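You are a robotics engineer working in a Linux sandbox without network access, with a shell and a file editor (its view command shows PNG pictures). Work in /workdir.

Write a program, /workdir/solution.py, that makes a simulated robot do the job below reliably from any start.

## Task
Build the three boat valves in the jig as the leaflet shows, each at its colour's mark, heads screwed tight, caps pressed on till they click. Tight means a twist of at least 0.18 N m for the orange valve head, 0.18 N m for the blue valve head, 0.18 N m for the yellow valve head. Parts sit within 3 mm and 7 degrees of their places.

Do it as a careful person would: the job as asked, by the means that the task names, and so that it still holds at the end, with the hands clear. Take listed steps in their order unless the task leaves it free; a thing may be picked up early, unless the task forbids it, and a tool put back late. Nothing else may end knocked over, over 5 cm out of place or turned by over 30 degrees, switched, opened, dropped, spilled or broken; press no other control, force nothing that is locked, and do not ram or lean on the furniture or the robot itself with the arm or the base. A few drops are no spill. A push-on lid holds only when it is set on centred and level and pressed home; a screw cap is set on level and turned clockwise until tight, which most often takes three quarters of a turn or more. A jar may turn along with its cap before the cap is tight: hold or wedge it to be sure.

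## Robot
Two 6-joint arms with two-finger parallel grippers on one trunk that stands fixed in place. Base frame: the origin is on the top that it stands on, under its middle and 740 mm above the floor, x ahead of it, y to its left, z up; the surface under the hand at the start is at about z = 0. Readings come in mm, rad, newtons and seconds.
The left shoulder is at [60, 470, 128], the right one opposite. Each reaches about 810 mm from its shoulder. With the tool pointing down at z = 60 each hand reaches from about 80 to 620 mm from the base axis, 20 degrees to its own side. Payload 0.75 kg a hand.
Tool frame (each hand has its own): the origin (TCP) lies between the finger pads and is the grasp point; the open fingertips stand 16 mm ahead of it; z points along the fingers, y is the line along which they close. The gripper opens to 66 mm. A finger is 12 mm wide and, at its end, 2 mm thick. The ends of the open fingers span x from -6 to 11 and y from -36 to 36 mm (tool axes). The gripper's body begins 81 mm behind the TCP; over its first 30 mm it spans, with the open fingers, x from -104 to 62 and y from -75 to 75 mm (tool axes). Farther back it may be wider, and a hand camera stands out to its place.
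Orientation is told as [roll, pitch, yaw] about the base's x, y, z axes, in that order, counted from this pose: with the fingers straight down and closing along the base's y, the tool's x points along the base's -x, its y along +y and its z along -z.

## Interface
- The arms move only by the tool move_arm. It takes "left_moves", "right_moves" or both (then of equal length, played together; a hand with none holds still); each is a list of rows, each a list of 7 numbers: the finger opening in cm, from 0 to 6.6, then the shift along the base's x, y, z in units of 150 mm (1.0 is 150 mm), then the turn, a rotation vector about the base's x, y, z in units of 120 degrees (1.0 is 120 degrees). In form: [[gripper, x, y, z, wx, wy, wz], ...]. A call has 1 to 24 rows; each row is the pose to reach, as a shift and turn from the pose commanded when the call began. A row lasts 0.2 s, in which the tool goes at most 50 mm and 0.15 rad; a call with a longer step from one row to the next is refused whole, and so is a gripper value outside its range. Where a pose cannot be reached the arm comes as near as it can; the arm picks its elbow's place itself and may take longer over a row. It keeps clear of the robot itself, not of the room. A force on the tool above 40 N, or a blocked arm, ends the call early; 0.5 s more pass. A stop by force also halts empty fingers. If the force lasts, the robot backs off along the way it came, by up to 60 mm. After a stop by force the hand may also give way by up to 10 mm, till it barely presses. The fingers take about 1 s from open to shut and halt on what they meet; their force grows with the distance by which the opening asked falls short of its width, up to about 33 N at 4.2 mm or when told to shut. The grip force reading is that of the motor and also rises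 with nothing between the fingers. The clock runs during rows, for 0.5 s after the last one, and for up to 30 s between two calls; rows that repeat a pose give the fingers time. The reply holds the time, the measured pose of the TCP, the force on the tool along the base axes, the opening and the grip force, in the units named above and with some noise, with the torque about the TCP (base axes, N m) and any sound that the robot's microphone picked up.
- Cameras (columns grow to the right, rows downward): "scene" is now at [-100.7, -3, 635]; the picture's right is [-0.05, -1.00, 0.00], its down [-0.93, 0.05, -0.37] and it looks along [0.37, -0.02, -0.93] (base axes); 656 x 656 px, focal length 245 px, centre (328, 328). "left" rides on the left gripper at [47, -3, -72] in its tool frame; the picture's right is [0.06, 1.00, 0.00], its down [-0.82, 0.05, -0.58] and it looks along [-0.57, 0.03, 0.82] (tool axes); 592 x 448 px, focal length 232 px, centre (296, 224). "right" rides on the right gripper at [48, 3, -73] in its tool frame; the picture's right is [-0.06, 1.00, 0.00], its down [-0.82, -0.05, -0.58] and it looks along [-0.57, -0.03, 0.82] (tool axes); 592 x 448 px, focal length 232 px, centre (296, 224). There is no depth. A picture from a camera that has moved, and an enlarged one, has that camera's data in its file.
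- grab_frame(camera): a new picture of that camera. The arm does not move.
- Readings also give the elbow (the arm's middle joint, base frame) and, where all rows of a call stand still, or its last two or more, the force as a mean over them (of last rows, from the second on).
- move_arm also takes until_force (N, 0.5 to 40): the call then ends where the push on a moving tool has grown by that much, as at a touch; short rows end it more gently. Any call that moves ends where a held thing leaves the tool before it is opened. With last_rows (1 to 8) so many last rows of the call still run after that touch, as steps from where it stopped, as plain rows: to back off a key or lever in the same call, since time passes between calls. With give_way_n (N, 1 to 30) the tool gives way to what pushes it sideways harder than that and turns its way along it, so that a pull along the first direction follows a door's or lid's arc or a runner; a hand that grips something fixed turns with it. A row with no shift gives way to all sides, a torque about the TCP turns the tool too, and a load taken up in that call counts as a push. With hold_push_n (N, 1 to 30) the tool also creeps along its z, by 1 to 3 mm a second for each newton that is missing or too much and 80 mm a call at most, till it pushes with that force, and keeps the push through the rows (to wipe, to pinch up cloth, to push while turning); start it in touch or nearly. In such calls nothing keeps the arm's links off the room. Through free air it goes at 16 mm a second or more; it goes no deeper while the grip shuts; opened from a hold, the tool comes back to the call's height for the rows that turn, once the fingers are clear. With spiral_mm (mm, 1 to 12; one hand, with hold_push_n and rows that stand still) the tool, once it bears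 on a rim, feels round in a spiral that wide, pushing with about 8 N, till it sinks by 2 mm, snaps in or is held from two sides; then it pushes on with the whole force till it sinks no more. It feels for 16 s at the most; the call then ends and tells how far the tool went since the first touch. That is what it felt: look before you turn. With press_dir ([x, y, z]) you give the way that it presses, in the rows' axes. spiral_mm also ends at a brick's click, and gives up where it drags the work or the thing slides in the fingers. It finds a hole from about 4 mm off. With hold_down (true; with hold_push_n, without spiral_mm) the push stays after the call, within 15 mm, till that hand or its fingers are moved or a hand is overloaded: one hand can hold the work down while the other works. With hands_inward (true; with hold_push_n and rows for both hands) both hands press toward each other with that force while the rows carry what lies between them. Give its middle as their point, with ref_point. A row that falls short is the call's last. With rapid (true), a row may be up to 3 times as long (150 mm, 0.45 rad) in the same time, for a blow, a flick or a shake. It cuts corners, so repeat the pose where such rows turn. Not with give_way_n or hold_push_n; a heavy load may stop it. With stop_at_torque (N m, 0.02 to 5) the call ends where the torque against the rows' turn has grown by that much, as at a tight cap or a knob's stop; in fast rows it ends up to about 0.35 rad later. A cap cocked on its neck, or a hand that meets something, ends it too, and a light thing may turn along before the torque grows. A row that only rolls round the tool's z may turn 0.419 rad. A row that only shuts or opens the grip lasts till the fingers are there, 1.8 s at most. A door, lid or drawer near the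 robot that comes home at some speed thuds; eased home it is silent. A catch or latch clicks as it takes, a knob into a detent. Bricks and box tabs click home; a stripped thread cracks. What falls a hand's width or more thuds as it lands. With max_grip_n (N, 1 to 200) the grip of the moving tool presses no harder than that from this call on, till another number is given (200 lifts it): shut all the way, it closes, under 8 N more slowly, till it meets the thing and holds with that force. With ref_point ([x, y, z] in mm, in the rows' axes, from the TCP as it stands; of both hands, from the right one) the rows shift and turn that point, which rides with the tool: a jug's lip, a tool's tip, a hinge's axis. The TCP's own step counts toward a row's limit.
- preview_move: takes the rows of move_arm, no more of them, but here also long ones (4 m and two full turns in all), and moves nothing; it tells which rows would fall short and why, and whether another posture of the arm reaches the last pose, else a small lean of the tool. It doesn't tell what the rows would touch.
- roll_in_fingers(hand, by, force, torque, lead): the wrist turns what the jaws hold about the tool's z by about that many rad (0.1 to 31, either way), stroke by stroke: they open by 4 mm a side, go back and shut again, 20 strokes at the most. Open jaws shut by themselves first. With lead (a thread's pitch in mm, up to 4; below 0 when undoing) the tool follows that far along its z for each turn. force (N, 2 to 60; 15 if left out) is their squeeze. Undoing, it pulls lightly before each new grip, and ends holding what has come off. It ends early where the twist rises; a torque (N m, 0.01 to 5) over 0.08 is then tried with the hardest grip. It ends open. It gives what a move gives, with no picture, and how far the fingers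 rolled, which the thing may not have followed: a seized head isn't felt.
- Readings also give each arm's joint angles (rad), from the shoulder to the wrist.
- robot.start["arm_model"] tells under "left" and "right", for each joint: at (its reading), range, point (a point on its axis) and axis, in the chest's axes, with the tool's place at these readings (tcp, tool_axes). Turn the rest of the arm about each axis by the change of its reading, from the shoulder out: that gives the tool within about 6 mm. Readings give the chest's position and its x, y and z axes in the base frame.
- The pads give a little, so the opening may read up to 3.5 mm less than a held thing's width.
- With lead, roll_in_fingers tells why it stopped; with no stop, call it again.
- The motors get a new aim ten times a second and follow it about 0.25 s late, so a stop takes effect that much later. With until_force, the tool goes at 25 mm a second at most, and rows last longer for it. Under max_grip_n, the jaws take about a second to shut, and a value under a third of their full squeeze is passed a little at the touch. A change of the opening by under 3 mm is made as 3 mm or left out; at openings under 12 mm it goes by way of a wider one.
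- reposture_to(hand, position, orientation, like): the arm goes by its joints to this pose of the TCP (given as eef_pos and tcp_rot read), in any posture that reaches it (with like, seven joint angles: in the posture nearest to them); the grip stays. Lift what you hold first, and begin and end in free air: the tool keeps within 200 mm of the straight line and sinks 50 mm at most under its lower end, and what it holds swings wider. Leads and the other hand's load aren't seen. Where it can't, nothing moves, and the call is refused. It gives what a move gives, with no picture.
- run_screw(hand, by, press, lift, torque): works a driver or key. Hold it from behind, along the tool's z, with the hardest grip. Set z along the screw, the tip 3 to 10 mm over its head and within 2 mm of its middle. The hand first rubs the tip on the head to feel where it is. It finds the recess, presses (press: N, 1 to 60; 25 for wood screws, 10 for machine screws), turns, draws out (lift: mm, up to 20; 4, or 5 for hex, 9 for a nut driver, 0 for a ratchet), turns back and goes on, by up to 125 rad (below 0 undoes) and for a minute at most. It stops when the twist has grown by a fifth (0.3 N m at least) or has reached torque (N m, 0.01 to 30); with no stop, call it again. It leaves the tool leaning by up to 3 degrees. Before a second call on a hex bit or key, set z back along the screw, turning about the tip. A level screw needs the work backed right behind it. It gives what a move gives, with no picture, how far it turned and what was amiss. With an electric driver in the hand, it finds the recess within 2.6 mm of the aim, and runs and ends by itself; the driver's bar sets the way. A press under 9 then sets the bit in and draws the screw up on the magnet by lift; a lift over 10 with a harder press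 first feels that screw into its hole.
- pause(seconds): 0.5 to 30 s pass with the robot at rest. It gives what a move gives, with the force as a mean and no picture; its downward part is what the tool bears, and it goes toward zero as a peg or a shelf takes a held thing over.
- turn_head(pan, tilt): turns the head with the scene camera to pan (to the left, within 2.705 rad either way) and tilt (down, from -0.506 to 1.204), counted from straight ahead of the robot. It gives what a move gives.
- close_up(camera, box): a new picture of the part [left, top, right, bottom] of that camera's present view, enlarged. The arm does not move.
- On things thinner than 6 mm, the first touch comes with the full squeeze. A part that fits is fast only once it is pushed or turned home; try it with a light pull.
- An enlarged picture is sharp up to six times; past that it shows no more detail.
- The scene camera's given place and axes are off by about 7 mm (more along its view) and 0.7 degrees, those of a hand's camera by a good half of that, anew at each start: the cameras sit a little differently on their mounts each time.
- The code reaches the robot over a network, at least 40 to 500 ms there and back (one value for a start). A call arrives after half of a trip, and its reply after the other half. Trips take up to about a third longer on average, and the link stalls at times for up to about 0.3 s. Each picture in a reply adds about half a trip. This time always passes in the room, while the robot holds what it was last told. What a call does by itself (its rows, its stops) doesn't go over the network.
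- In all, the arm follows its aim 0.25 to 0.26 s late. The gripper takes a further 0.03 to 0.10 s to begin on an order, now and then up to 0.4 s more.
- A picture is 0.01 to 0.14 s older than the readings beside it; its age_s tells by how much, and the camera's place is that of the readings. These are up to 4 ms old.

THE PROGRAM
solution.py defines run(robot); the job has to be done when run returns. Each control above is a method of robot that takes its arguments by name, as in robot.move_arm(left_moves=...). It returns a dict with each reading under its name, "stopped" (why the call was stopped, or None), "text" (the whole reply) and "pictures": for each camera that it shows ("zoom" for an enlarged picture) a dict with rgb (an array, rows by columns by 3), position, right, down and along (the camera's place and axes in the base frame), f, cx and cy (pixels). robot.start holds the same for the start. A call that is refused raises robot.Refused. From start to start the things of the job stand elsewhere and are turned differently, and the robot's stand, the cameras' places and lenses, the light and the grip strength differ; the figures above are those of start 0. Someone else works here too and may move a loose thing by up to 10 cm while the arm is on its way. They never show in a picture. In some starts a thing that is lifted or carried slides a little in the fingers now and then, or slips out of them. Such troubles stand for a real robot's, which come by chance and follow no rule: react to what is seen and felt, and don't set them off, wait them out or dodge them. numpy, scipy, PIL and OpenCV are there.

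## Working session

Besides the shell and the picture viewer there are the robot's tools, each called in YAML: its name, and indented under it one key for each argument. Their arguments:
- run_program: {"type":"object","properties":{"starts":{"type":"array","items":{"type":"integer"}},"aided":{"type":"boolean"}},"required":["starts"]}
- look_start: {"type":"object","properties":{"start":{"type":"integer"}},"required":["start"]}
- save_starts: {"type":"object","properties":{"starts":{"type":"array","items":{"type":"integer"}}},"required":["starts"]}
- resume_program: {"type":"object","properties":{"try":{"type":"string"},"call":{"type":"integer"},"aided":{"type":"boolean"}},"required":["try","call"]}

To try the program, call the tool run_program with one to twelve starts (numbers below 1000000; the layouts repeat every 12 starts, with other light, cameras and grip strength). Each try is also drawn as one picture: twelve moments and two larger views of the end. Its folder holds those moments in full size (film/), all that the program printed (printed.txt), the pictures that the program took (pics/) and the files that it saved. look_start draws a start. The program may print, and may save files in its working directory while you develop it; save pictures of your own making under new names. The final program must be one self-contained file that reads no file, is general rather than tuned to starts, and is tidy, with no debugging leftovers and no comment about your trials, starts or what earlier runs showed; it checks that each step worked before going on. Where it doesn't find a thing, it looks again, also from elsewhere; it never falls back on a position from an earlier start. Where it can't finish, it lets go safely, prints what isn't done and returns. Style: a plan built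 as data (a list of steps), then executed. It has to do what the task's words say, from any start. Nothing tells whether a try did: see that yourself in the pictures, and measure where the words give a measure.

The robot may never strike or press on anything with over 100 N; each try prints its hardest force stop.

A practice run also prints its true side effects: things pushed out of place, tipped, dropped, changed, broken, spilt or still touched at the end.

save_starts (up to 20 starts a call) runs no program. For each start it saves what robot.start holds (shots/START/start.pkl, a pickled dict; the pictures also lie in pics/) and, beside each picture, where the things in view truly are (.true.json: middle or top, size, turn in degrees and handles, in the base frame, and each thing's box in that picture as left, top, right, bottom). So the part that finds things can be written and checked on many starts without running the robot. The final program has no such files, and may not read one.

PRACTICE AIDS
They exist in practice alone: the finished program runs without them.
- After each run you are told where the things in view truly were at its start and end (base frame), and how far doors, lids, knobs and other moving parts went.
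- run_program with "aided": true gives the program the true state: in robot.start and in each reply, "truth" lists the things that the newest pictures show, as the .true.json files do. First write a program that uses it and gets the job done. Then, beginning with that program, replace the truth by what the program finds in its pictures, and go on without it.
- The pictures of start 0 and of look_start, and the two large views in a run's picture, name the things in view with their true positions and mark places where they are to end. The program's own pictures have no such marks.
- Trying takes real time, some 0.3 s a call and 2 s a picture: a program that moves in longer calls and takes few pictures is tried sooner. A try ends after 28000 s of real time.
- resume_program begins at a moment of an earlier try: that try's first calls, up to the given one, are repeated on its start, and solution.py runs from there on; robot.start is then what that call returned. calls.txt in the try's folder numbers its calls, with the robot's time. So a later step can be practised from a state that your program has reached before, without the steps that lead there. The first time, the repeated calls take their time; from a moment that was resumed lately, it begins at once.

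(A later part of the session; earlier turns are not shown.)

View /workdir/runs/003_start1/pics/003_zoom.png

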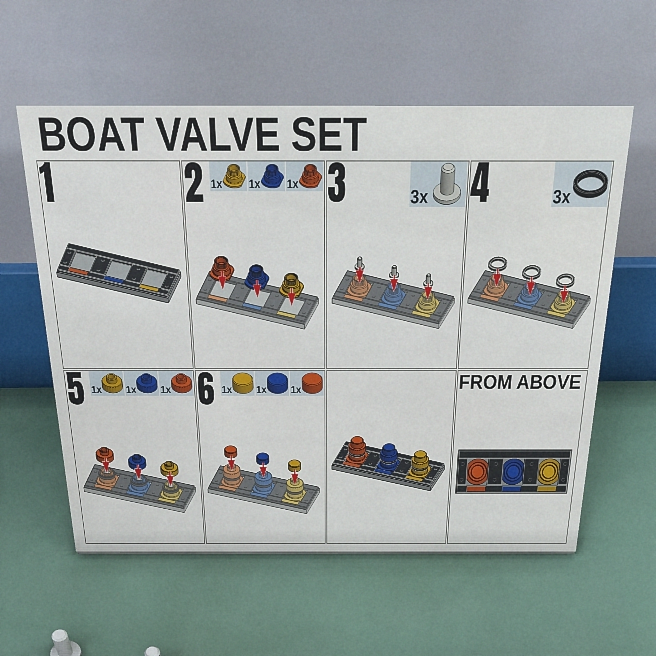

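View /workdir/runs/003_start1/film.png

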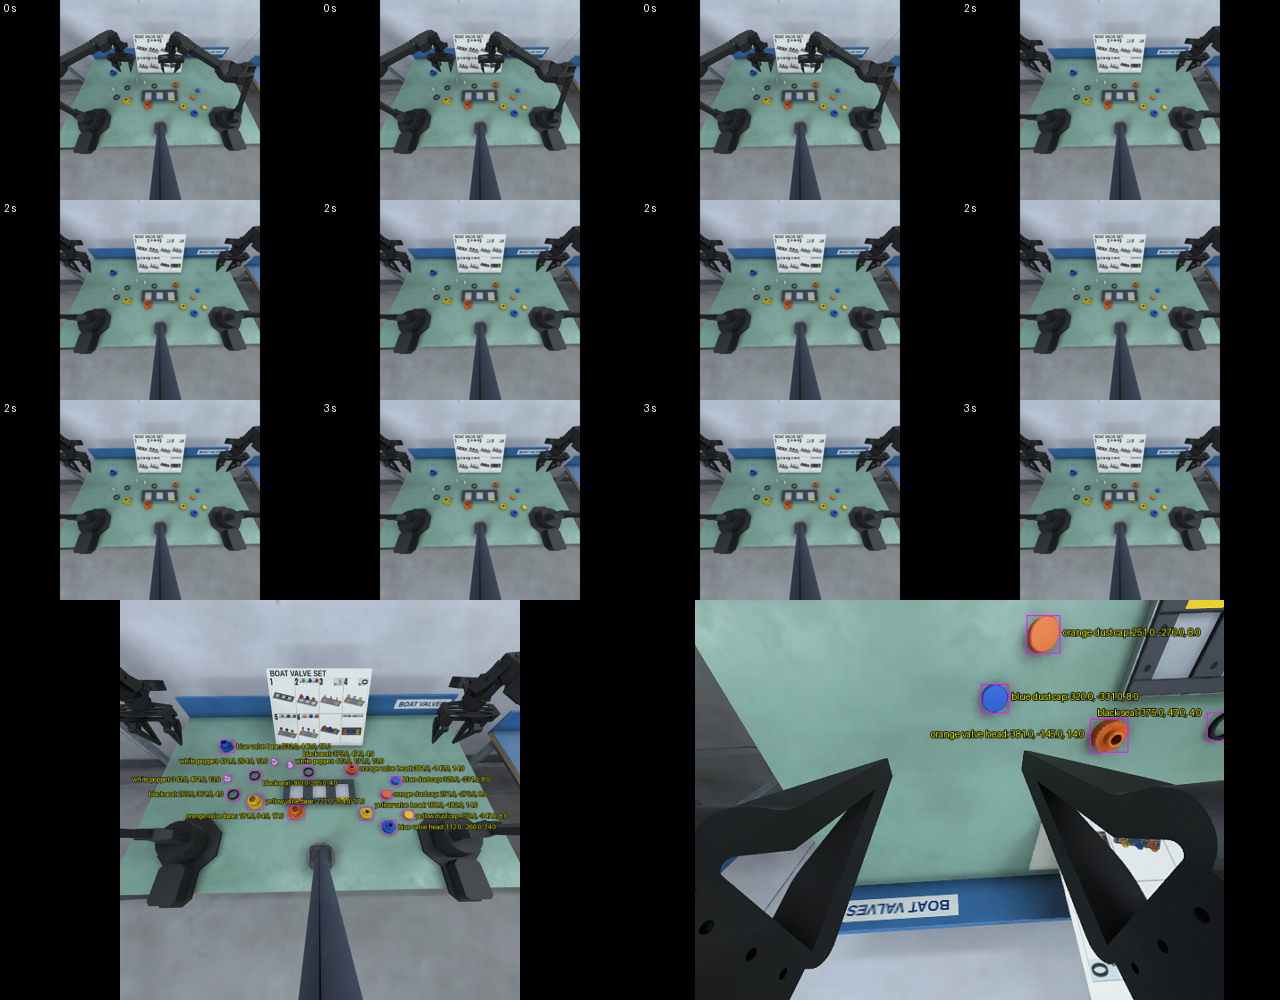

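```bash
cd /workdir; cat > solution.py <<'EOF'
import numpy as np
from scipy.spatial.transform import Rotation as Rot
DOWN=np.diag([-1.,1,-1])
class Arm:
    def __init__(s,robot,side):
        s.r=robot; s.side=side
        s.p=np.array(robot.start[side+'_eef_pos'],float); s.R=Rot.from_euler('xyz',robot.start[side+'_tcp_rot'])
        s.g=6.6
    def go(s,p,rpy=None,g=None,**kw):
        p=np.array(p,float); R=s.R if rpy is None else Rot.from_euler('xyz',rpy)
        if g is not None: s.g=g
        d=p-s.p; w=(R*s.R.inv()).as_rotvec()
        n=int(max(np.linalg.norm(d)/35,np.linalg.norm(w)/0.14))+1
        rows=[[s.g]+list(d/150*(i+1)/n)+list(w/np.radians(120)*(i+1)/n) for i in range(n)]
        r=s.r.move_arm(**{s.side+'_moves':rows},**kw)
        s.p=p; s.R=R
        print(s.side,'cmd',p,rpy,'got',r[s.side+'_eef_pos'],r[s.side+'_tcp_rot'],r[s.side+'_contact_force'],r['stopped'])
        return r
def zoom_at(robot,cam,pic,P,half):
    d=np.array(P)-pic['position']; z=d@pic['along']
    u=pic['cx']+pic['f']*(d@pic['right'])/z; v=pic['cy']+pic['f']*(d@pic['down'])/z
    h=pic['f']*half/z
    r=robot.close_up(camera=cam,box=[int(u-h),int(v-h*.75),int(u+h),int(v+h*.75)])
    print(r['text'],{k:(v if k!='rgb' else v.shape) for k,v in r['pictures']['zoom'].items()})
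def run(robot):
    L=Arm(robot,'left'); R=Arm(robot,'right')
    print(robot.preview_move(left_moves=[[6.6,0,0,0,0,0,0],[6.6,3,0,0,0,0,0]]))
    R.go([320,-400,240],[0,0,0])
    L.go([400,100,220],[0,-0.3,0])
    p=robot.grab_frame(camera='left')['pictures']['left']
    L.go([400,0,220],[0,-1.0,0])
    p=robot.grab_frame(camera='left')['pictures']['left']
    for y in (100,0,-100):
        for x,z in ((640,170),(580,70)):
            zoom_at(robot,'left',p,[x,y,z],65)
    for P in ([181,94,17],[413,131,13],[360,285,4],[290,0,10]):
        L.go([P[0]-30,P[1],110],[0,0,0])
        p=robot.grab_frame(camera='left')['pictures']['left']
        zoom_at(robot,'left',p,P,50)
    L.go([320,400,240],[0,0,0])
    for P in ([381,-145,14],[251,-276,8]):
        R.go([P[0]-30,P[1],110],[0,0,0])
        p=robot.grab_frame(camera='right')['pictures']['right']
        zoom_at(robot,'right',p,P,45)
EOF
```

```text
(no output)
```

run_program:
  starts: [1]
  aided: true

```text
start 1: the program ran to its end; ended at 28 s after 31 calls; force stops 0; side effects: none; picture: runs/004_start1/film.png
truly, at the start (base frame, mm): orange valve base middle [181.0, 94.0, 17.0], turned 12.0 degrees; white poppet middle [413.0, 131.0, 13.0], turned -43.0 degrees; black seal middle [360.0, 285.0, 4.0], turned 55.0 degrees; blue valve base middle [532.0, 446.0, 17.0], turned 129.0 degrees; white poppet middle [431.0, 204.0, 13.0], turned -2.0 degrees; black seal middle [375.0, 47.0, 4.0], turned -4.0 degrees; yellow valve base middle [227.0, 264.0, 17.0], turned 141.0 degrees; white poppet middle [343.0, 401.0, 13.0], turned -50.0 degrees; black seal middle [265.0, 361.0, 4.0], turned -143.0 degrees; orange valve head middle [381.0, -145.0, 14.0], turned -168.0 degrees; orange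 dust cap middle [251.0, -276.0, 8.0], turned 128.0 degrees; blue valve head middle [112.0, -260.0, 14.0], turned 113.0 degrees; blue dust cap middle [320.0, -331.0, 8.0], turned 118.0 degrees; yellow valve head middle [168.0, -182.0, 14.0], turned -100.0 degrees; yellow dust cap middle [159.0, -347.0, 8.0], turned -61.0 degrees; leaflet middle [630.0, -6.0, 133.0], turned -91.0 degrees
truly, at the end (base frame, mm): orange valve base middle [181.0, 94.0, 17.0], turned 12.0 degrees; white poppet middle [413.0, 131.0, 13.0], turned -43.0 degrees; black seal middle [360.0, 285.0, 4.0], turned 55.0 degrees; blue valve base middle [532.0, 446.0, 17.0], turned 129.0 degrees; white poppet middle [431.0, 204.0, 13.0], turned -2.0 degrees; black seal middle [375.0, 47.0, 4.0], turned -4.0 degrees; yellow valve base middle [227.0, 264.0, 17.0], turned 141.0 degrees; white poppet middle [343.0, 401.0, 13.0], turned -50.0 degrees; black seal middle [265.0, 361.0, 4.0], turned -143.0 degrees; orange valve head middle [381.0, -145.0, 14.0], turned -168.0 degrees; orange dust cap middle [251.0, -276.0, 8.0], turned 128.0 degrees; blue valve head middle [112.0, -260.0, 14.0], turned 113.0 degrees; blue dust cap middle [320.0, -331.0, 8.0], turned 118.0 degrees; yellow valve head middle [168.0, -182.0, 14.0], turned -100.0 degrees; yellow dust cap middle [159.0, -347.0, 8.0], turned -61.0 degrees
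 [152.4, 93.8, 106.6] [0.017, -0.011, 0.0] [1.9, -4.9, 0.2] None
4.52 times; it has an f, cx and cy of its own {'position': array([102.8,  89.1, 179.3]), 'right': array([-0.0604,  0.998 ,  0.017 ]), 'down': array([0.8124, 0.0393, 0.5819]), 'along': array([ 0.58  ,  0.0489, -0.8131]), 'f': 1048.8, 'cx': 311.8, 'cy': 409.3, 'age_s': 0.033, 'rgb': (448, 592, 3)}
left cmd [383. 131. 110.] [0, 0, 0] got [382.3, 135.1, 109.4] [0.004, -0.002, 0.0] [-3.8, 4.4, 0.1] None
4.70 times; it has an f, cx and cy of its own {'position': array([334.4, 131.2, 182.9]), 'right': array([-0.0594,  0.9982,  0.0021]), 'down': array([0.8154, 0.0473, 0.5769]), 'along': array([ 0.5757,  0.036 , -0.8168]), 'f': 1090.4, 'cx': 328.9, 'cy': 428.4, 'age_s': 0.038, 'rgb': (448, 592, 3)}
left cmd [330. 285. 110.] [0, 0, 0] got [329.9, 284.8, 110.2] [0.005, 0.007, -0.002] [4.3, -2.9, 0.3] None
4.89 times; it has an f, cx and cy of its own {'position': array([281.6, 281.5, 183.8]), 'right': array([-0.055 ,  0.9984,  0.0053]), 'down': array([0.8211, 0.0423, 0.5692]), 'along': array([ 0.5681,  0.0357, -0.8222]), 'f': 1135.4, 'cx': 308.2, 'cy': 451.5, 'age_s': 0.044, 'rgb': (448, 592, 3)}
left cmd [260.   0. 110.] [0, 0, 0] got [257.0, 3.5, 107.4] [0.005, -0.003, -0.006] [-2.4, 5.6, -1.5] None
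4.77 times; it has an f, cx and cy of its own {'position': array([209.1,  -0.7, 181.4]), 'right': array([-0.0551,  0.9984,  0.0038]), 'down': array([0.8146, 0.0427, 0.5784]), 'along': array([ 0.5774,  0.035 , -0.8157]), 'f': 1108.0, 'cx': 324.6, 'cy': 422.1, 'age_s': 0.05, 'rgb': (448, 592, 3)}
left cmd [320. 400. 240.] [0, 0, 0] got [319.4, 399.0, 236.5] [0.0, 0.016, -0.002] [-0.1, 0.0, -3.3] None
right cmd [ 351. -145.  110.] [0, 0, 0] got [346.9, -149.5, 112.6] [0.002, 0.005, 0.002] [-3.7, -2.4, -0.2] None
5.29 times; it has an f, cx and cy of its own {'position': array([ 300.7, -145.8,  185.4]), 'right': array([0.0595, 0.9982, 0.0013]), 'down': array([ 0.8188, -0.0495,  0.5719]), 'along': array([ 0.571 , -0.0329, -0.8203]), 'f': 1226.7, 'cx': 264.3, 'cy': 440.7, 'age_s': 0.03, 'rgb': (448, 592, 3)}
right cmd [ 221. -276.  110.] [0, 0, 0] got [222.6, -275.8, 115.6] [0.01, -0.004, -0.001] [2.7, 3.0, 0.1] None
5.43 times; it has an f, cx and cy of its own {'position': array([ 174.8, -273.4,  188.1]), 'right': array([0.0617, 0.9981, 0.0103]), 'down': array([ 0.8144, -0.0563,  0.5775]), 'along': array([ 0.5769, -0.0273, -0.8163]), 'f': 1260.4, 'cx': 298.7, 'cy': 501.0, 'age_s': 0.032, 'rgb': (448, 592, 3)}
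```

```bash
cd /workdir; head -c 2500 runs/004_start1/printed.txt; ls runs/004_start1/pics/*.png; cat > mont.py <<'EOF'
import sys
from PIL import Image, ImageDraw
def mont(files,out,cols=3,scale=1.0,rot=False):
    ims=[Image.open(f).convert('RGB') for f in files]
    if rot: ims=[i.rotate(180) for i in ims]
    w=int(max(i.width for i in ims)*scale); h=int(max(i.height for i in ims)*scale)
    W=Image.new('RGB',(w*cols,h*((len(ims)+cols-1)//cols)))
    for k,(i,f) in enumerate(zip(ims,files)):
        i=i.resize((int(i.width*scale),int(i.height*scale)),Image.LANCZOS)
        ImageDraw.Draw(i).text((3,3),f.split('/')[-1],fill=(255,0,255))
        W.paste(i,((k%cols)*w,(k//cols)*h))
    W.save(out)
if __name__=='__main__':
    a=sys.argv[1:]
    mont(a[4:],a[0],int(a[1]),float(a[2]),a[3]=='1')
EOF
python3 mont.py pics/m.png 3 1 1 runs/004_start1/pics/00[7-9]_zoom.png runs/004_start1/pics/01[0-2]_zoom.png runs/004_start1/pics/006_zoom.png
```

```text
{'stopped': None, 'text': 'left hand would fall short: row 2 (row 2: the arm is stretched; short by 275.0 mm and 0.0 rad; no clear posture reaches the last pose from here)', 'left hand would fall short': 'row 2 (row 2: the arm is stretched; short by 275.0 mm and 0.0 rad; no clear posture reaches the last pose from here)', 'truth': [{'name': 'orange valve base', 'centre': [181.0, 94.0, 17.0], 'size': [54.0, 66.0, 34.0], 'yaw': 12.0, 'tilt': 0, 'foot_top_z': [0.0, 34.0]}, {'name': 'white poppet', 'centre': [413.0, 131.0, 13.0], 'size': [24.0, 24.0, 26.0], 'yaw': -43.0, 'tilt': 0, 'foot_top_z': [0.0, 26.0]}, {'name': 'black seal', 'centre': [360.0, 285.0, 4.0], 'size': [47.0, 47.0, 8.0], 'yaw': 55.0, 'tilt': 0, 'foot_top_z': [0.0, 8.0]}, {'name': 'blue valve base', 'centre': [532.0, 446.0, 17.0], 'size': [54.0, 66.0, 34.0], 'yaw':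 129.0, 'tilt': 0, 'foot_top_z': [0.0, 34.0]}, {'name': 'white poppet', 'centre': [431.0, 204.0, 13.0], 'size': [24.0, 24.0, 26.0], 'yaw': -2.0, 'tilt': 0, 'foot_top_z': [0.0, 26.0]}, {'name': 'black seal', 'centre': [375.0, 47.0, 4.0], 'size': [47.0, 47.0, 8.0], 'yaw': -4.0, 'tilt': 0, 'foot_top_z': [0.0, 8.0]}, {'name': 'yellow valve base', 'centre': [227.0, 264.0, 17.0], 'size': [54.0, 66.0, 34.0], 'yaw': 141.0, 'tilt': 0, 'foot_top_z': [0.0, 34.0]}, {'name': 'white poppet', 'centre': [343.0, 401.0, 13.0], 'size': [24.0, 24.0, 26.0], 'yaw': -50.0, 'tilt': 0, 'foot_top_z': [0.0, 26.0]}, {'name': 'black seal', 'centre': [265.0, 361.0, 4.0], 'size': [47.0, 47.0, 8.0], 'yaw': -143.0, 'tilt': 0, 'foot_top_z': [0.0, 8.0]}, {'name': 'orange valve head', 'centre': [381.0, -145.0, 14.0], 'size': [49.0, 49.0, 28.0], 'yaw': -168.0, 'tilt': 0, 'foot_top_z': [0.0, 28.0]}, {'name': 'orange dust cap', 'centre': [251.0, -276.0, 8.0], 'size': [35.0, 35.0, 16.0], 'yaw': 128.0, 'tilt': 0, 'foot_top_z': [0.0, 16.0]}, {'name': 'blue valve head', 'centre': [112.0, -260.0, 14.0], 'size': [49.0, 49.0, 28.0], 'yaw': 113.0, 'tilt': 0, 'foot_top_z': [0.0, 28.0]}, {'name': 'blue dust cap', 'centre': [320.0, -331.0, 8.0], 'size': [35.0, 35.0, 16.0], 'yaw': 118.0, 'tilt': 0, 'foot_top_z': [0.0, 16.0]}, {'name': 'yellow valve head', 'centre': [168.0, -182.0, 14.0], 'size': [49.0, 49.0, 28.0], 'yaw': -100.0, 'tilt': 0, 'foot_top_z': [0.0, 28.0]}, {'name': 'yellow dust cap', 'centre': [159.0, -347.0, 8.0], 'size': [35.0, 35.0, 16.0], 'yaw': -61.0, 'tilt': 0, 'foot_top_z': [0.0, 16.0]}, {'name': 'leaflet', 'centre': [630.0, -6.0, 133.0], 'size': [420.0, 193.0, 265runs/004_start1/pics/000_left.png
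runs/004_start1/pics/000_right.png
runs/004_start1/pics/000_scene.png
runs/004_start1/pics/004_left.png
runs/004_start1/pics/007_left.png
runs/004_start1/pics/008_zoom.png
runs/004_start1/pics/009_zoom.png
runs/004_start1/pics/010_zoom.png
runs/004_start1/pics/011_zoom.png
runs/004_start1/pics/012_zoom.png
runs/004_start1/pics/013_zoom.png
runs/004_start1/pics/015_left.png
runs/004_start1/pics/016_zoom.png
runs/004_start1/pics/019_left.png
runs/004_start1/pics/020_zoom.png
runs/004_start1/pics/022_left.png
runs/004_start1/pics/023_zoom.png
runs/004_start1/pics/026_left.png
runs/004_start1/pics/027_zoom.png
runs/004_start1/pics/031_right.png
runs/004_start1/pics/032_zoom.png
runs/004_start1/pics/034_right.png
runs/004_start1/pics/035_zoom.pngTraceback (most recent call last):
  File "/workdir/mont.py", line 15, in <module>
    mont(a[4:],a[0],int(a[1]),float(a[2]),a[3]=='1')
    ~~~~^^^^^^^^^^^^^^^^^^^^^^^^^^^^^^^^^^^^^^^^^^^^
  File "/workdir/mont.py", line 4, in mont
    ims=[Image.open(f).convert('RGB') for f in files]
         ~~~~~~~~~~^^^
    fp = builtins.open(filename, "rb")
FileNotFoundError: [Errno 2] No such file or directory: 'runs/004_start1/pics/006_zoom.png'
```

View /workdir/pics/m.png

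```text
The path /workdir/pics/m.png does not exist. Please provide a valid path.
```

```bash
cd /workdir; P=runs/004_start1/pics; python3 mont.py pics/m.png 3 1 1 $P/00[89]_zoom.png $P/01[0-3]_zoom.png; python3 mont.py pics/m2.png 3 1 1 $P/016_zoom.png $P/02?_zoom.png $P/03?_zoom.png
```

```text
(no output)
```

View /workdir/pics/m.png

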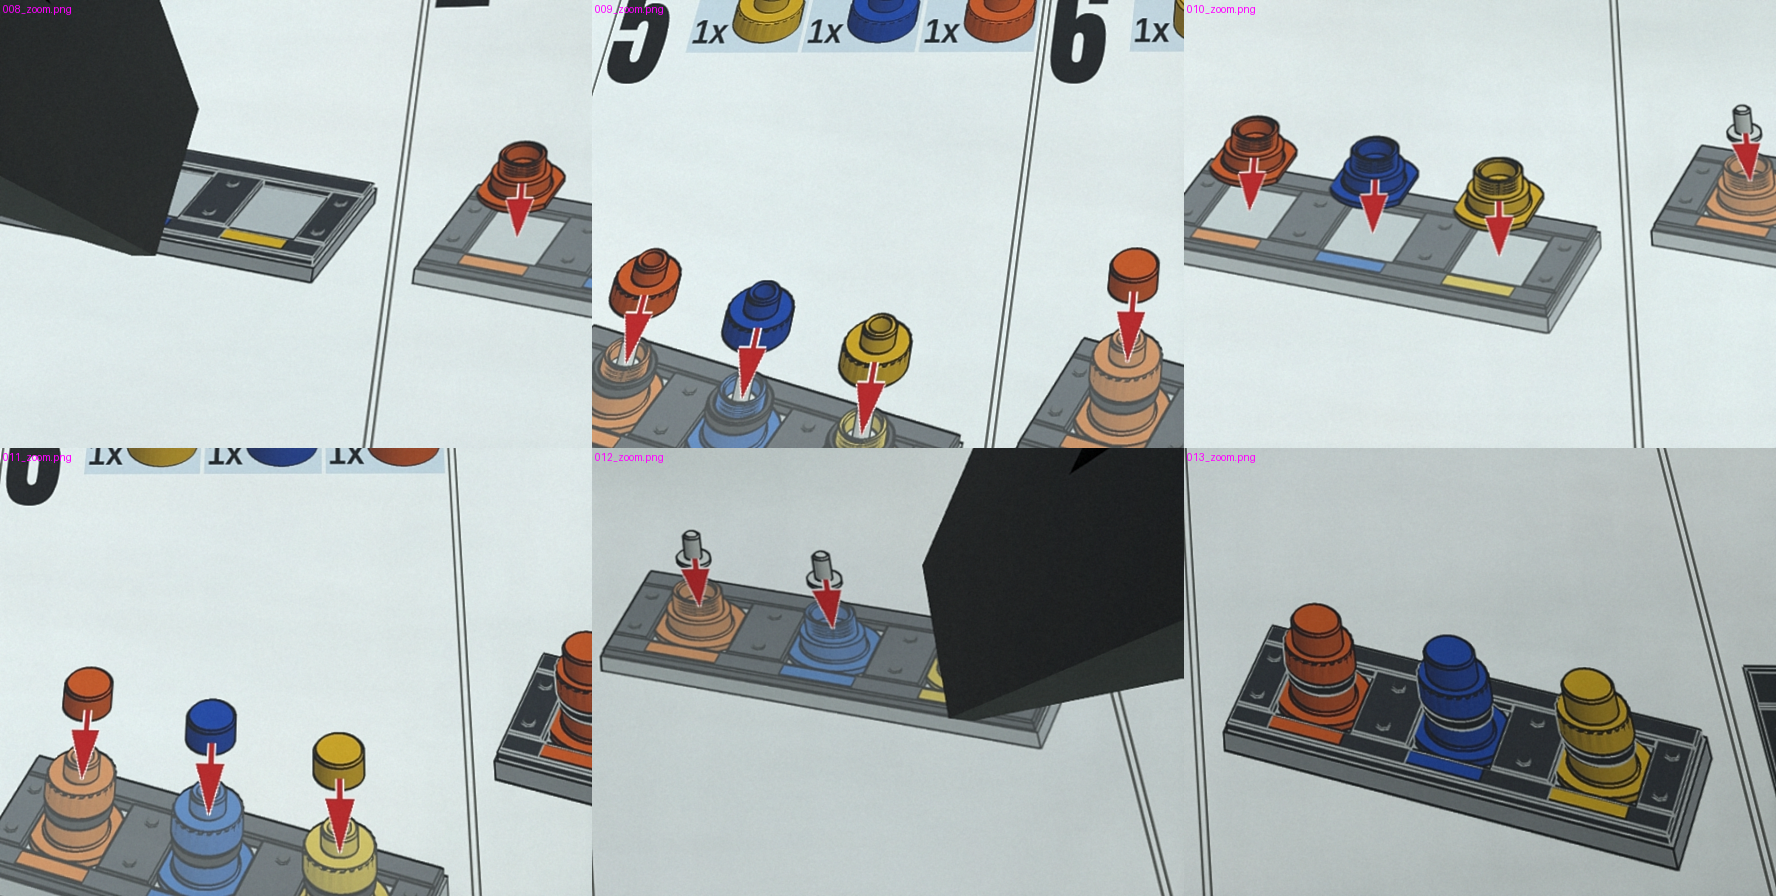

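View /workdir/pics/m2.png

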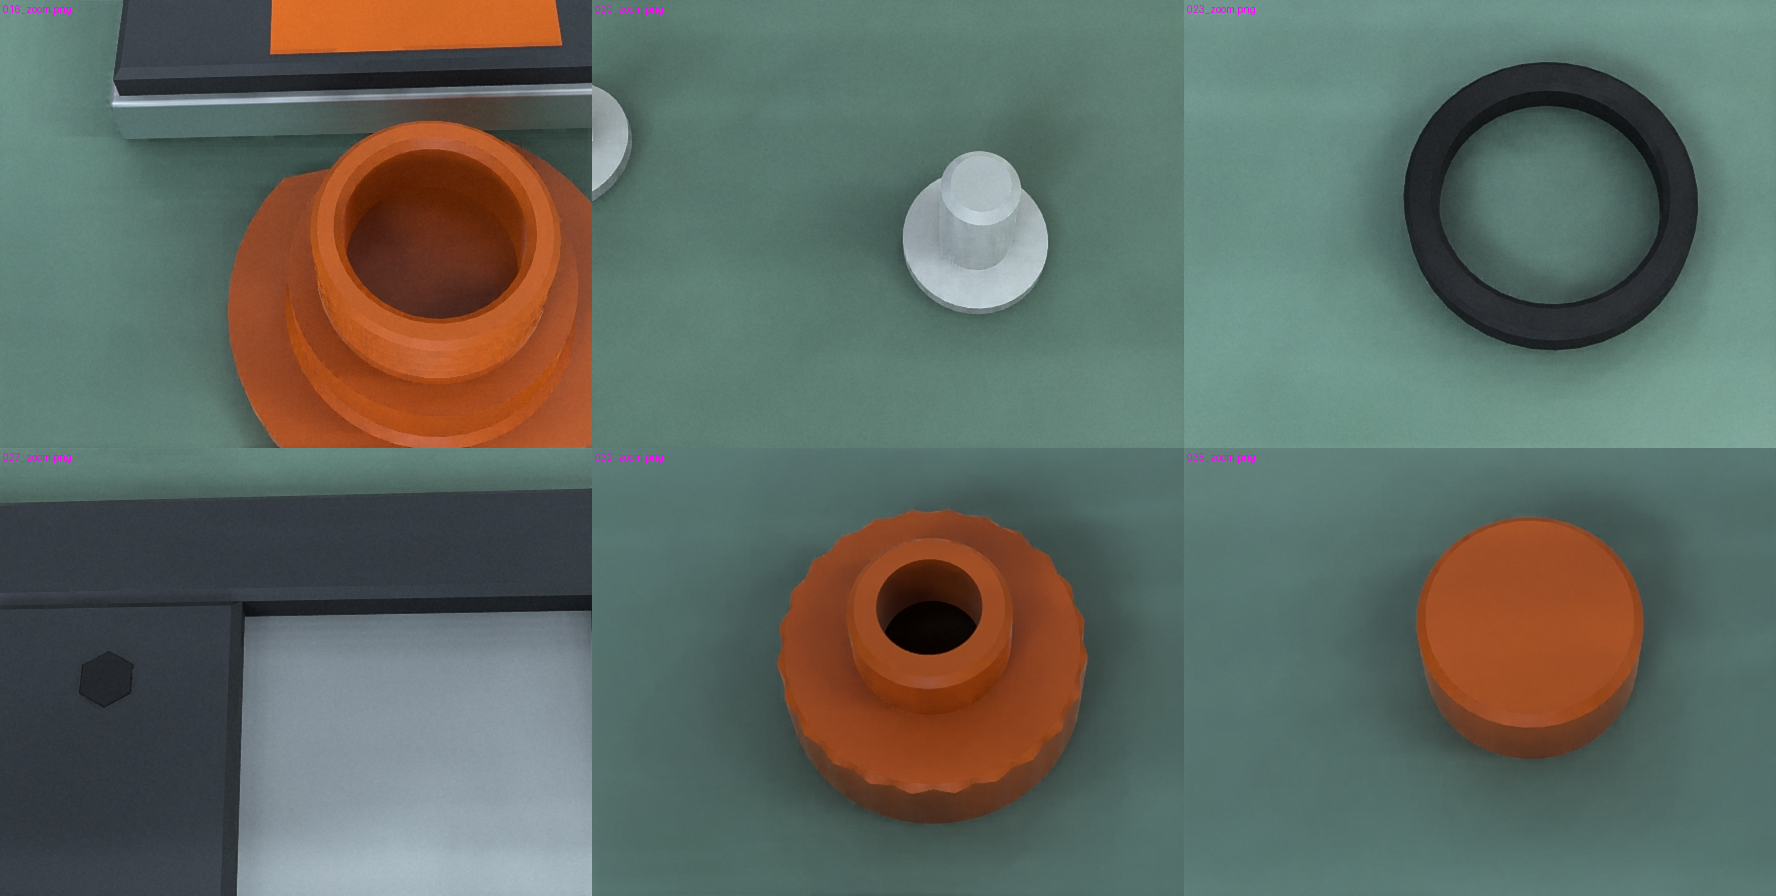

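```bash
cd /workdir; cat > devlib.py <<'EOF'
import numpy as np, pickle, time
from scipy.spatial.transform import Rotation as Rot
np.set_printoptions(precision=2,suppress=True,linewidth=170)
LOG=[]
def rec(tag,r,**kw):
    d={k:v for k,v in r.items() if k not in('pictures',)}
    d['pictures']=r.get('pictures',{})
    d['tag']=tag; d.update(kw); LOG.append(d); return r
def dump():
    pickle.dump(LOG,open('log.pkl','wb'))
class Arm:
    def __init__(s,robot,side):
        s.r=robot; s.side=side
        s.p=np.array(robot.start[side+'_eef_pos'],float); s.R=Rot.from_euler('xyz',robot.start[side+'_tcp_rot'])
        s.g=6.6; s.last=robot.start
    def go(s,p=None,rpy=None,g=None,hold=0,step=35,v=False,**kw):
        p=s.p if p is None else np.array(p,float)
        R=s.R if rpy is None else (rpy if isinstance(rpy,Rot) else Rot.from_euler('xyz',rpy))
        if g is not None: s.g=g
        d=p-s.p; w=(R*s.R.inv()).as_rotvec()
        n=int(max(np.linalg.norm(d)/step,np.linalg.norm(w)/0.14))+1
        rows=[[s.g]+list(d/150*(i+1)/n)+list(w/np.radians(120)*(i+1)/n) for i in range(n)]
        rows+=[rows[-1]]*hold
        r=s.r.move_arm(**{s.side+'_moves':rows},**kw)
        s.p=p; s.R=R; s.last=r
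        rec('move',r,side=s.side,cp=p,cR=R.as_matrix())
        if v: print(s.side,'cmd',p,'got',r[s.side+'_eef_pos'],r[s.side+'_tcp_rot'],'F',r[s.side+'_contact_force'],'w',r[s.side+'_grip_width'],r[s.side+'_grip_force'],r['stopped'])
        return r
    def pos(s): return np.array(s.last[s.side+'_eef_pos'])
    def rot(s): return Rot.from_euler('xyz',s.last[s.side+'_tcp_rot'])
    def pic(s,box=None,cam=None):
        cam=cam or s.side
        r=s.r.grab_frame(camera=cam) if box is None else s.r.close_up(camera=cam,box=[int(b) for b in box])
        rec('pic',r,side=s.side,cam=cam,state={k:v for k,v in s.last.items() if k!='pictures'})
        return list(r['pictures'].values())[0]
EOF
cat > exp.py <<'EOF'
def run(robot):
    t0=time.time()
    rec('start',robot.start)
    L=Arm(robot,'left'); R=Arm(robot,'right')
    R.go([320,-400,240],[0,0,0])
    T=np.array([270,60,100.])
    L.go(T,[0,0,0],v=True)
    for i in range(3): L.go(hold=2,v=True)
    for d in ([0,0,0],[2,0,0],[0,2,0],[-3,-1,0],[0,0,-20]):
        T=T+d; print('target',T)
        for i in range(5):
            L.go(L.p+T-L.pos(),L.rot().inv()*L.R)
            print('   err',L.pos()-T,np.degrees(L.rot().as_rotvec()),'cmd-off',L.p-T,np.degrees(L.R.as_rotvec()))
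    print('real',time.time()-t0); t0=time.time()
    for A,sg in ((L,1),(R,-1)):
        for p,rpy in (([270,90,80],[0,0,0]),([270,90,130],[0,0,0]),([270,90,80],[0,0,0]),([270,0,80],[0,0,0]),([270,-50,80],[0,0,0]),([270,0,80],[0,0,0]),([310,0,80],[0,0,0]),([270,0,80],[0,0,0.8]),([270,0,80],[0,0,1.57]),([270,0,80],[0,0,0]),([270,0,80],[0,0,-0.8]),([270,0,80],[0,0,-1.57]),([220,60,100],[0,-.4,0]),([240,160,140],[0,0,0])):
            A.go(np.array(p)*[1,sg,1],rpy,hold=1); A.pic()
        A.go([320,sg*400,240],[0,0,0])
    print('real',time.time()-t0)
    L.pic([260,275,400,345],'scene')
    for g in (6.6,4,2,0):
        L.go(g=g,hold=5,v=True); L.pic()
    dump()
EOF
cat devlib.py exp.py > solution.py
```

```text
(no output)
```

run_program:
  starts: [1]

```text
start 1: the program ran to its end; ended at 106 s after 97 calls; force stops 0; side effects: none; picture: runs/005_start1/film.png
truly, at the start (base frame, mm): orange valve base middle [181.0, 94.0, 17.0], turned 12.0 degrees; white poppet middle [413.0, 131.0, 13.0], turned -43.0 degrees; black seal middle [360.0, 285.0, 4.0], turned 55.0 degrees; blue valve base middle [532.0, 446.0, 17.0], turned 129.0 degrees; white poppet middle [431.0, 204.0, 13.0], turned -2.0 degrees; black seal middle [375.0, 47.0, 4.0], turned -4.0 degrees; yellow valve base middle [227.0, 264.0, 17.0], turned 141.0 degrees; white poppet middle [343.0, 401.0, 13.0], turned -50.0 degrees; black seal middle [265.0, 361.0, 4.0], turned -143.0 degrees; orange valve head middle [381.0, -145.0, 14.0], turned -168.0 degrees; orange dust cap middle [251.0, -276.0, 8.0], turned 128.0 degrees; blue valve head middle [112.0, -260.0, 14.0], turned 113.0 degrees; blue dust cap middle [320.0, -331.0, 8.0], turned 118.0 degrees; yellow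 valve head middle [168.0, -182.0, 14.0], turned -100.0 degrees; yellow dust cap middle [159.0, -347.0, 8.0], turned -61.0 degrees; leaflet middle [630.0, -6.0, 133.0], turned -91.0 degrees
truly, at the end (base frame, mm): orange valve base middle [181.0, 94.0, 17.0], turned 12.0 degrees; white poppet middle [413.0, 131.0, 13.0], turned -43.0 degrees; black seal middle [360.0, 285.0, 4.0], turned 55.0 degrees; blue valve base middle [532.0, 446.0, 17.0], turned 129.0 degrees; white poppet middle [431.0, 204.0, 13.0], turned -2.0 degrees; black seal middle [375.0, 47.0, 4.0], turned -4.0 degrees; yellow valve base middle [227.0, 264.0, 17.0], turned 141.0 degrees; white poppet middle [343.0, 401.0, 13.0], turned -50.0 degrees; black seal middle [265.0, 361.0, 4.0], turned -143.0 degrees; orange valve head middle [381.0, -145.0, 14.0], turned -168.0 degrees; orange dust cap middle [251.0, -276.0, 8.0], turned 128.0 degrees; blue valve head middle [112.0, -260.0, 14.0], turned 113.0 degrees; blue dust cap middle [320.0, -331.0, 8.0], turned 118.0 degrees; yellow valve head middle [168.0, -182.0, 14.0], turned -100.0 degrees; yellow dust cap middle [159.0, -347.0, 8.0], turned -61.0 degrees
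   err [-1.2 -0.2 -2.7] [ 0.17  0.29 -0.  ] cmd-off [-1.5 -1.1  0.4] [-0.18  0.34  0.  ]
   err [-1.3  1.  -3.5] [ 0.4   0.17 -0.  ] cmd-off [-0.3 -0.9  3.1] [-0.35  0.06  0.  ]
target [272.  60. 100.]
   err [-3.2  0.9 -2.2] [ 0.4   0.17 -0.12] cmd-off [ 1.  -1.9  6.6] [-0.75 -0.12  0.  ]
   err [1.1 0.5 0.9] [0. 0. 0.] cmd-off [ 4.2 -2.8  8.8] [-1.15 -0.29  0.12]
   err [1.2 0.3 1.2] [0.   0.   0.11] cmd-off [ 3.1 -3.3  7.9] [-1.15 -0.29  0.12]
   err [ 1.3 -0.3  1.3] [-0.23 -0.06  0.23] cmd-off [ 1.9 -3.6  6.7] [-1.15 -0.29  0.  ]
   err [ 1.  -1.4  1.3] [-0.29 -0.34 -0.  ] cmd-off [ 0.6 -3.3  5.4] [-0.92 -0.23 -0.23]
target [272.  62. 100.]
   err [-0.3 -1.4 -1.3] [ 0.   -0.11  0.  ] cmd-off [-0.4 -1.9  4.1] [-0.64  0.12 -0.23]
   err [-1.  -0.8 -2.1] [ 0.11 -0.   -0.11] cmd-off [-0.1 -0.5  5.4] [-0.64  0.23 -0.22]
   err [-0.7  0.5 -2.1] [ 0.4   0.17 -0.12] cmd-off [0.9 0.3 7.5] [-0.75  0.23 -0.11]
   err [-0.4  0.8  0.3] [ 0.23  0.11 -0.17] cmd-off [ 1.6 -0.2  9.6] [-1.15  0.06  0.  ]
   err [-0.1  0.9  0.5] [0.17 0.11 0.11] cmd-off [ 2.  -1.   9.3] [-1.38 -0.06  0.17]
target [269.  61. 100.]
   err [3.1 0.3 0.9] [-0.4  -0.12  0.23] cmd-off [ 2.1 -1.9  8.8] [-1.55 -0.17  0.06]
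   err [ 0.9 -0.3  0.6] [-0.4   0.   -0.11] cmd-off [-1.  -2.2  7.9] [-1.15 -0.05 -0.17]
   err [-1.7 -0.5  0.6] [-0.   -0.17 -0.11] cmd-off [-1.9 -1.9  7.3] [-0.75 -0.05 -0.06]
   err [-1.7 -0.5  0.7] [-0.   -0.11 -0.23] cmd-off [-0.2 -1.4  6.7] [-0.75  0.12  0.06]
   err [-0.6  0.2  0.7] [-0.11  0.    0.  ] cmd-off [ 1.5 -0.9  6. ] [-0.75  0.23  0.29]
target [269.  61.  80.]
   err [ 0.4 -0.8 10.2] [-1.03 -0.52 -0.  ] cmd-off [ 2.1 -1.1  5.3] [-0.64  0.23  0.29]
   err [-0.2  0.  -1. ] [0.11 0.17 0.11] cmd-off [ 1.7 -0.3 -4.9] [0.4  0.74 0.3 ]
   err [-0.2  0.2 -2.1] [ 0.29  0.29 -0.  ] cmd-off [ 1.9 -0.3 -3.9] [0.28 0.57 0.19]
   err [-0.1  0.3 -2.1] [ 0.29  0.29 -0.12] cmd-off [ 2.1 -0.5 -1.8] [-0.    0.29  0.19]
   err [ 0.7  1.  -2.1] [0.52 0.   0.29] cmd-off [ 2.2 -0.8  0.3] [-0.29  0.    0.3 ]
real 20.115959405899048
real 58.33361339569092
left cmd [320. 400. 240.] got [320.0, 400.8, 240.5] [-0.01, 0.004, 0.001] F [0.7, -0.4, 0.5] w 66.0 0.1 None
left cmd [320. 400. 240.] got [320.1, 401.3, 240.6] [-0.007, 0.002, 0.003] F [0.6, 0.0, 0.3] w 40.0 0.0 None
left cmd [320. 400. 240.] got [320.0, 401.0, 240.7] [-0.009, 0.002, 0.002] F [0.4, -0.8, 0.5] w 20.0 0.0 None
left cmd [320. 400. 240.] got [320.0, 401.1, 240.7] [-0.007, 0.002, 0.003] F [0.4, -0.5, 0.6] w 0.0 19.6 None
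```

```bash
cd /workdir; head -12 runs/005_start1/printed.txt; ls runs/005_start1; P=runs/005_start1/pics; ls $P/*.png | tr '\n' ' '; python3 mont.py pics/m.png 3 1 0 $(ls $P/*_left.png | sed -n '2p;5p;10p;15p;16p;19p')
```

```text
left cmd [270.  60. 100.] got [268.0, 65.5, 99.8] [0.009, 0.001, 0.002] F [-2.6, 4.4, 0.3] w 66.0 0.1 None
left cmd [270.  60. 100.] got [268.4, 64.9, 99.7] [0.007, 0.0, 0.002] F [-1.7, 3.0, 0.0] w 66.0 0.0 None
left cmd [270.  60. 100.] got [268.5, 64.7, 99.8] [0.007, 0.0, 0.002] F [-2.3, 4.7, -0.4] w 66.0 0.1 None
left cmd [270.  60. 100.] got [268.7, 64.4, 99.9] [0.005, 0.0, 0.002] F [-1.6, 3.5, 0.1] w 66.0 0.1 None
target [270.  60. 100.]
   err [ 1.2 -0.6 -0.1] [ 0.   -0.23  0.29] cmd-off [ 1.3 -4.4  0.1] [-0.29 -0.   -0.11]
   err [ 1.4 -1.  -0.1] [ 0.   -0.23  0.  ] cmd-off [ 0.1 -3.8  0.2] [-0.29  0.23 -0.4 ]
   err [ 0.2 -1.7 -0.1] [-0.11  0.11 -0.4 ] cmd-off [-1.3 -2.8  0.3] [-0.29  0.46 -0.4 ]
   err [-1.2 -0.2 -2.7] [ 0.17  0.29 -0.  ] cmd-off [-1.5 -1.1  0.4] [-0.18  0.34  0.  ]
   err [-1.3  1.  -3.5] [ 0.4   0.17 -0.  ] cmd-off [-0.3 -0.9  3.1] [-0.35  0.06  0.  ]
target [272.  60. 100.]
   err [-3.2  0.9 -2.2] [ 0.4   0.17 -0.12] cmd-off [ 1.  -1.9  6.6] [-0.75 -0.12  0.  ]
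calls.txt
film
film.png
log.pkl
pics
printed.txt
solution.py
runs/005_start1/pics/000_left.png runs/005_start1/pics/000_right.png runs/005_start1/pics/000_scene.png runs/005_start1/pics/037_left.png runs/005_start1/pics/040_left.png runs/005_start1/pics/042_left.png runs/005_start1/pics/044_left.png runs/005_start1/pics/046_left.png runs/005_start1/pics/049_left.png runs/005_start1/pics/051_left.png runs/005_start1/pics/053_left.png runs/005_start1/pics/056_left.png runs/005_start1/pics/058_left.png runs/005_start1/pics/061_left.png runs/005_start1/pics/063_left.png runs/005_start1/pics/066_left.png runs/005_start1/pics/068_left.png runs/005_start1/pics/072_right.png runs/005_start1/pics/074_right.png runs/005_start1/pics/076_right.png runs/005_start1/pics/078_right.png runs/005_start1/pics/081_right.png runs/005_start1/pics/083_right.png runs/005_start1/pics/085_right.png runs/005_start1/pics/088_right.png runs/005_start1/pics/090_right.png runs/005_start1/pics/093_right.png runs/005_start1/pics/095_right.png runs/005_start1/pics/097_right.png runs/005_start1/pics/100_right.png runs/005_start1/pics/102_right.png runs/005_start1/pics/104_zoom.png runs/005_start1/pics/107_left.png runs/005_start1/pics/109_left.png runs/005_start1/pics/111_left.png runs/005_start1/pics/114_left.png 
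```

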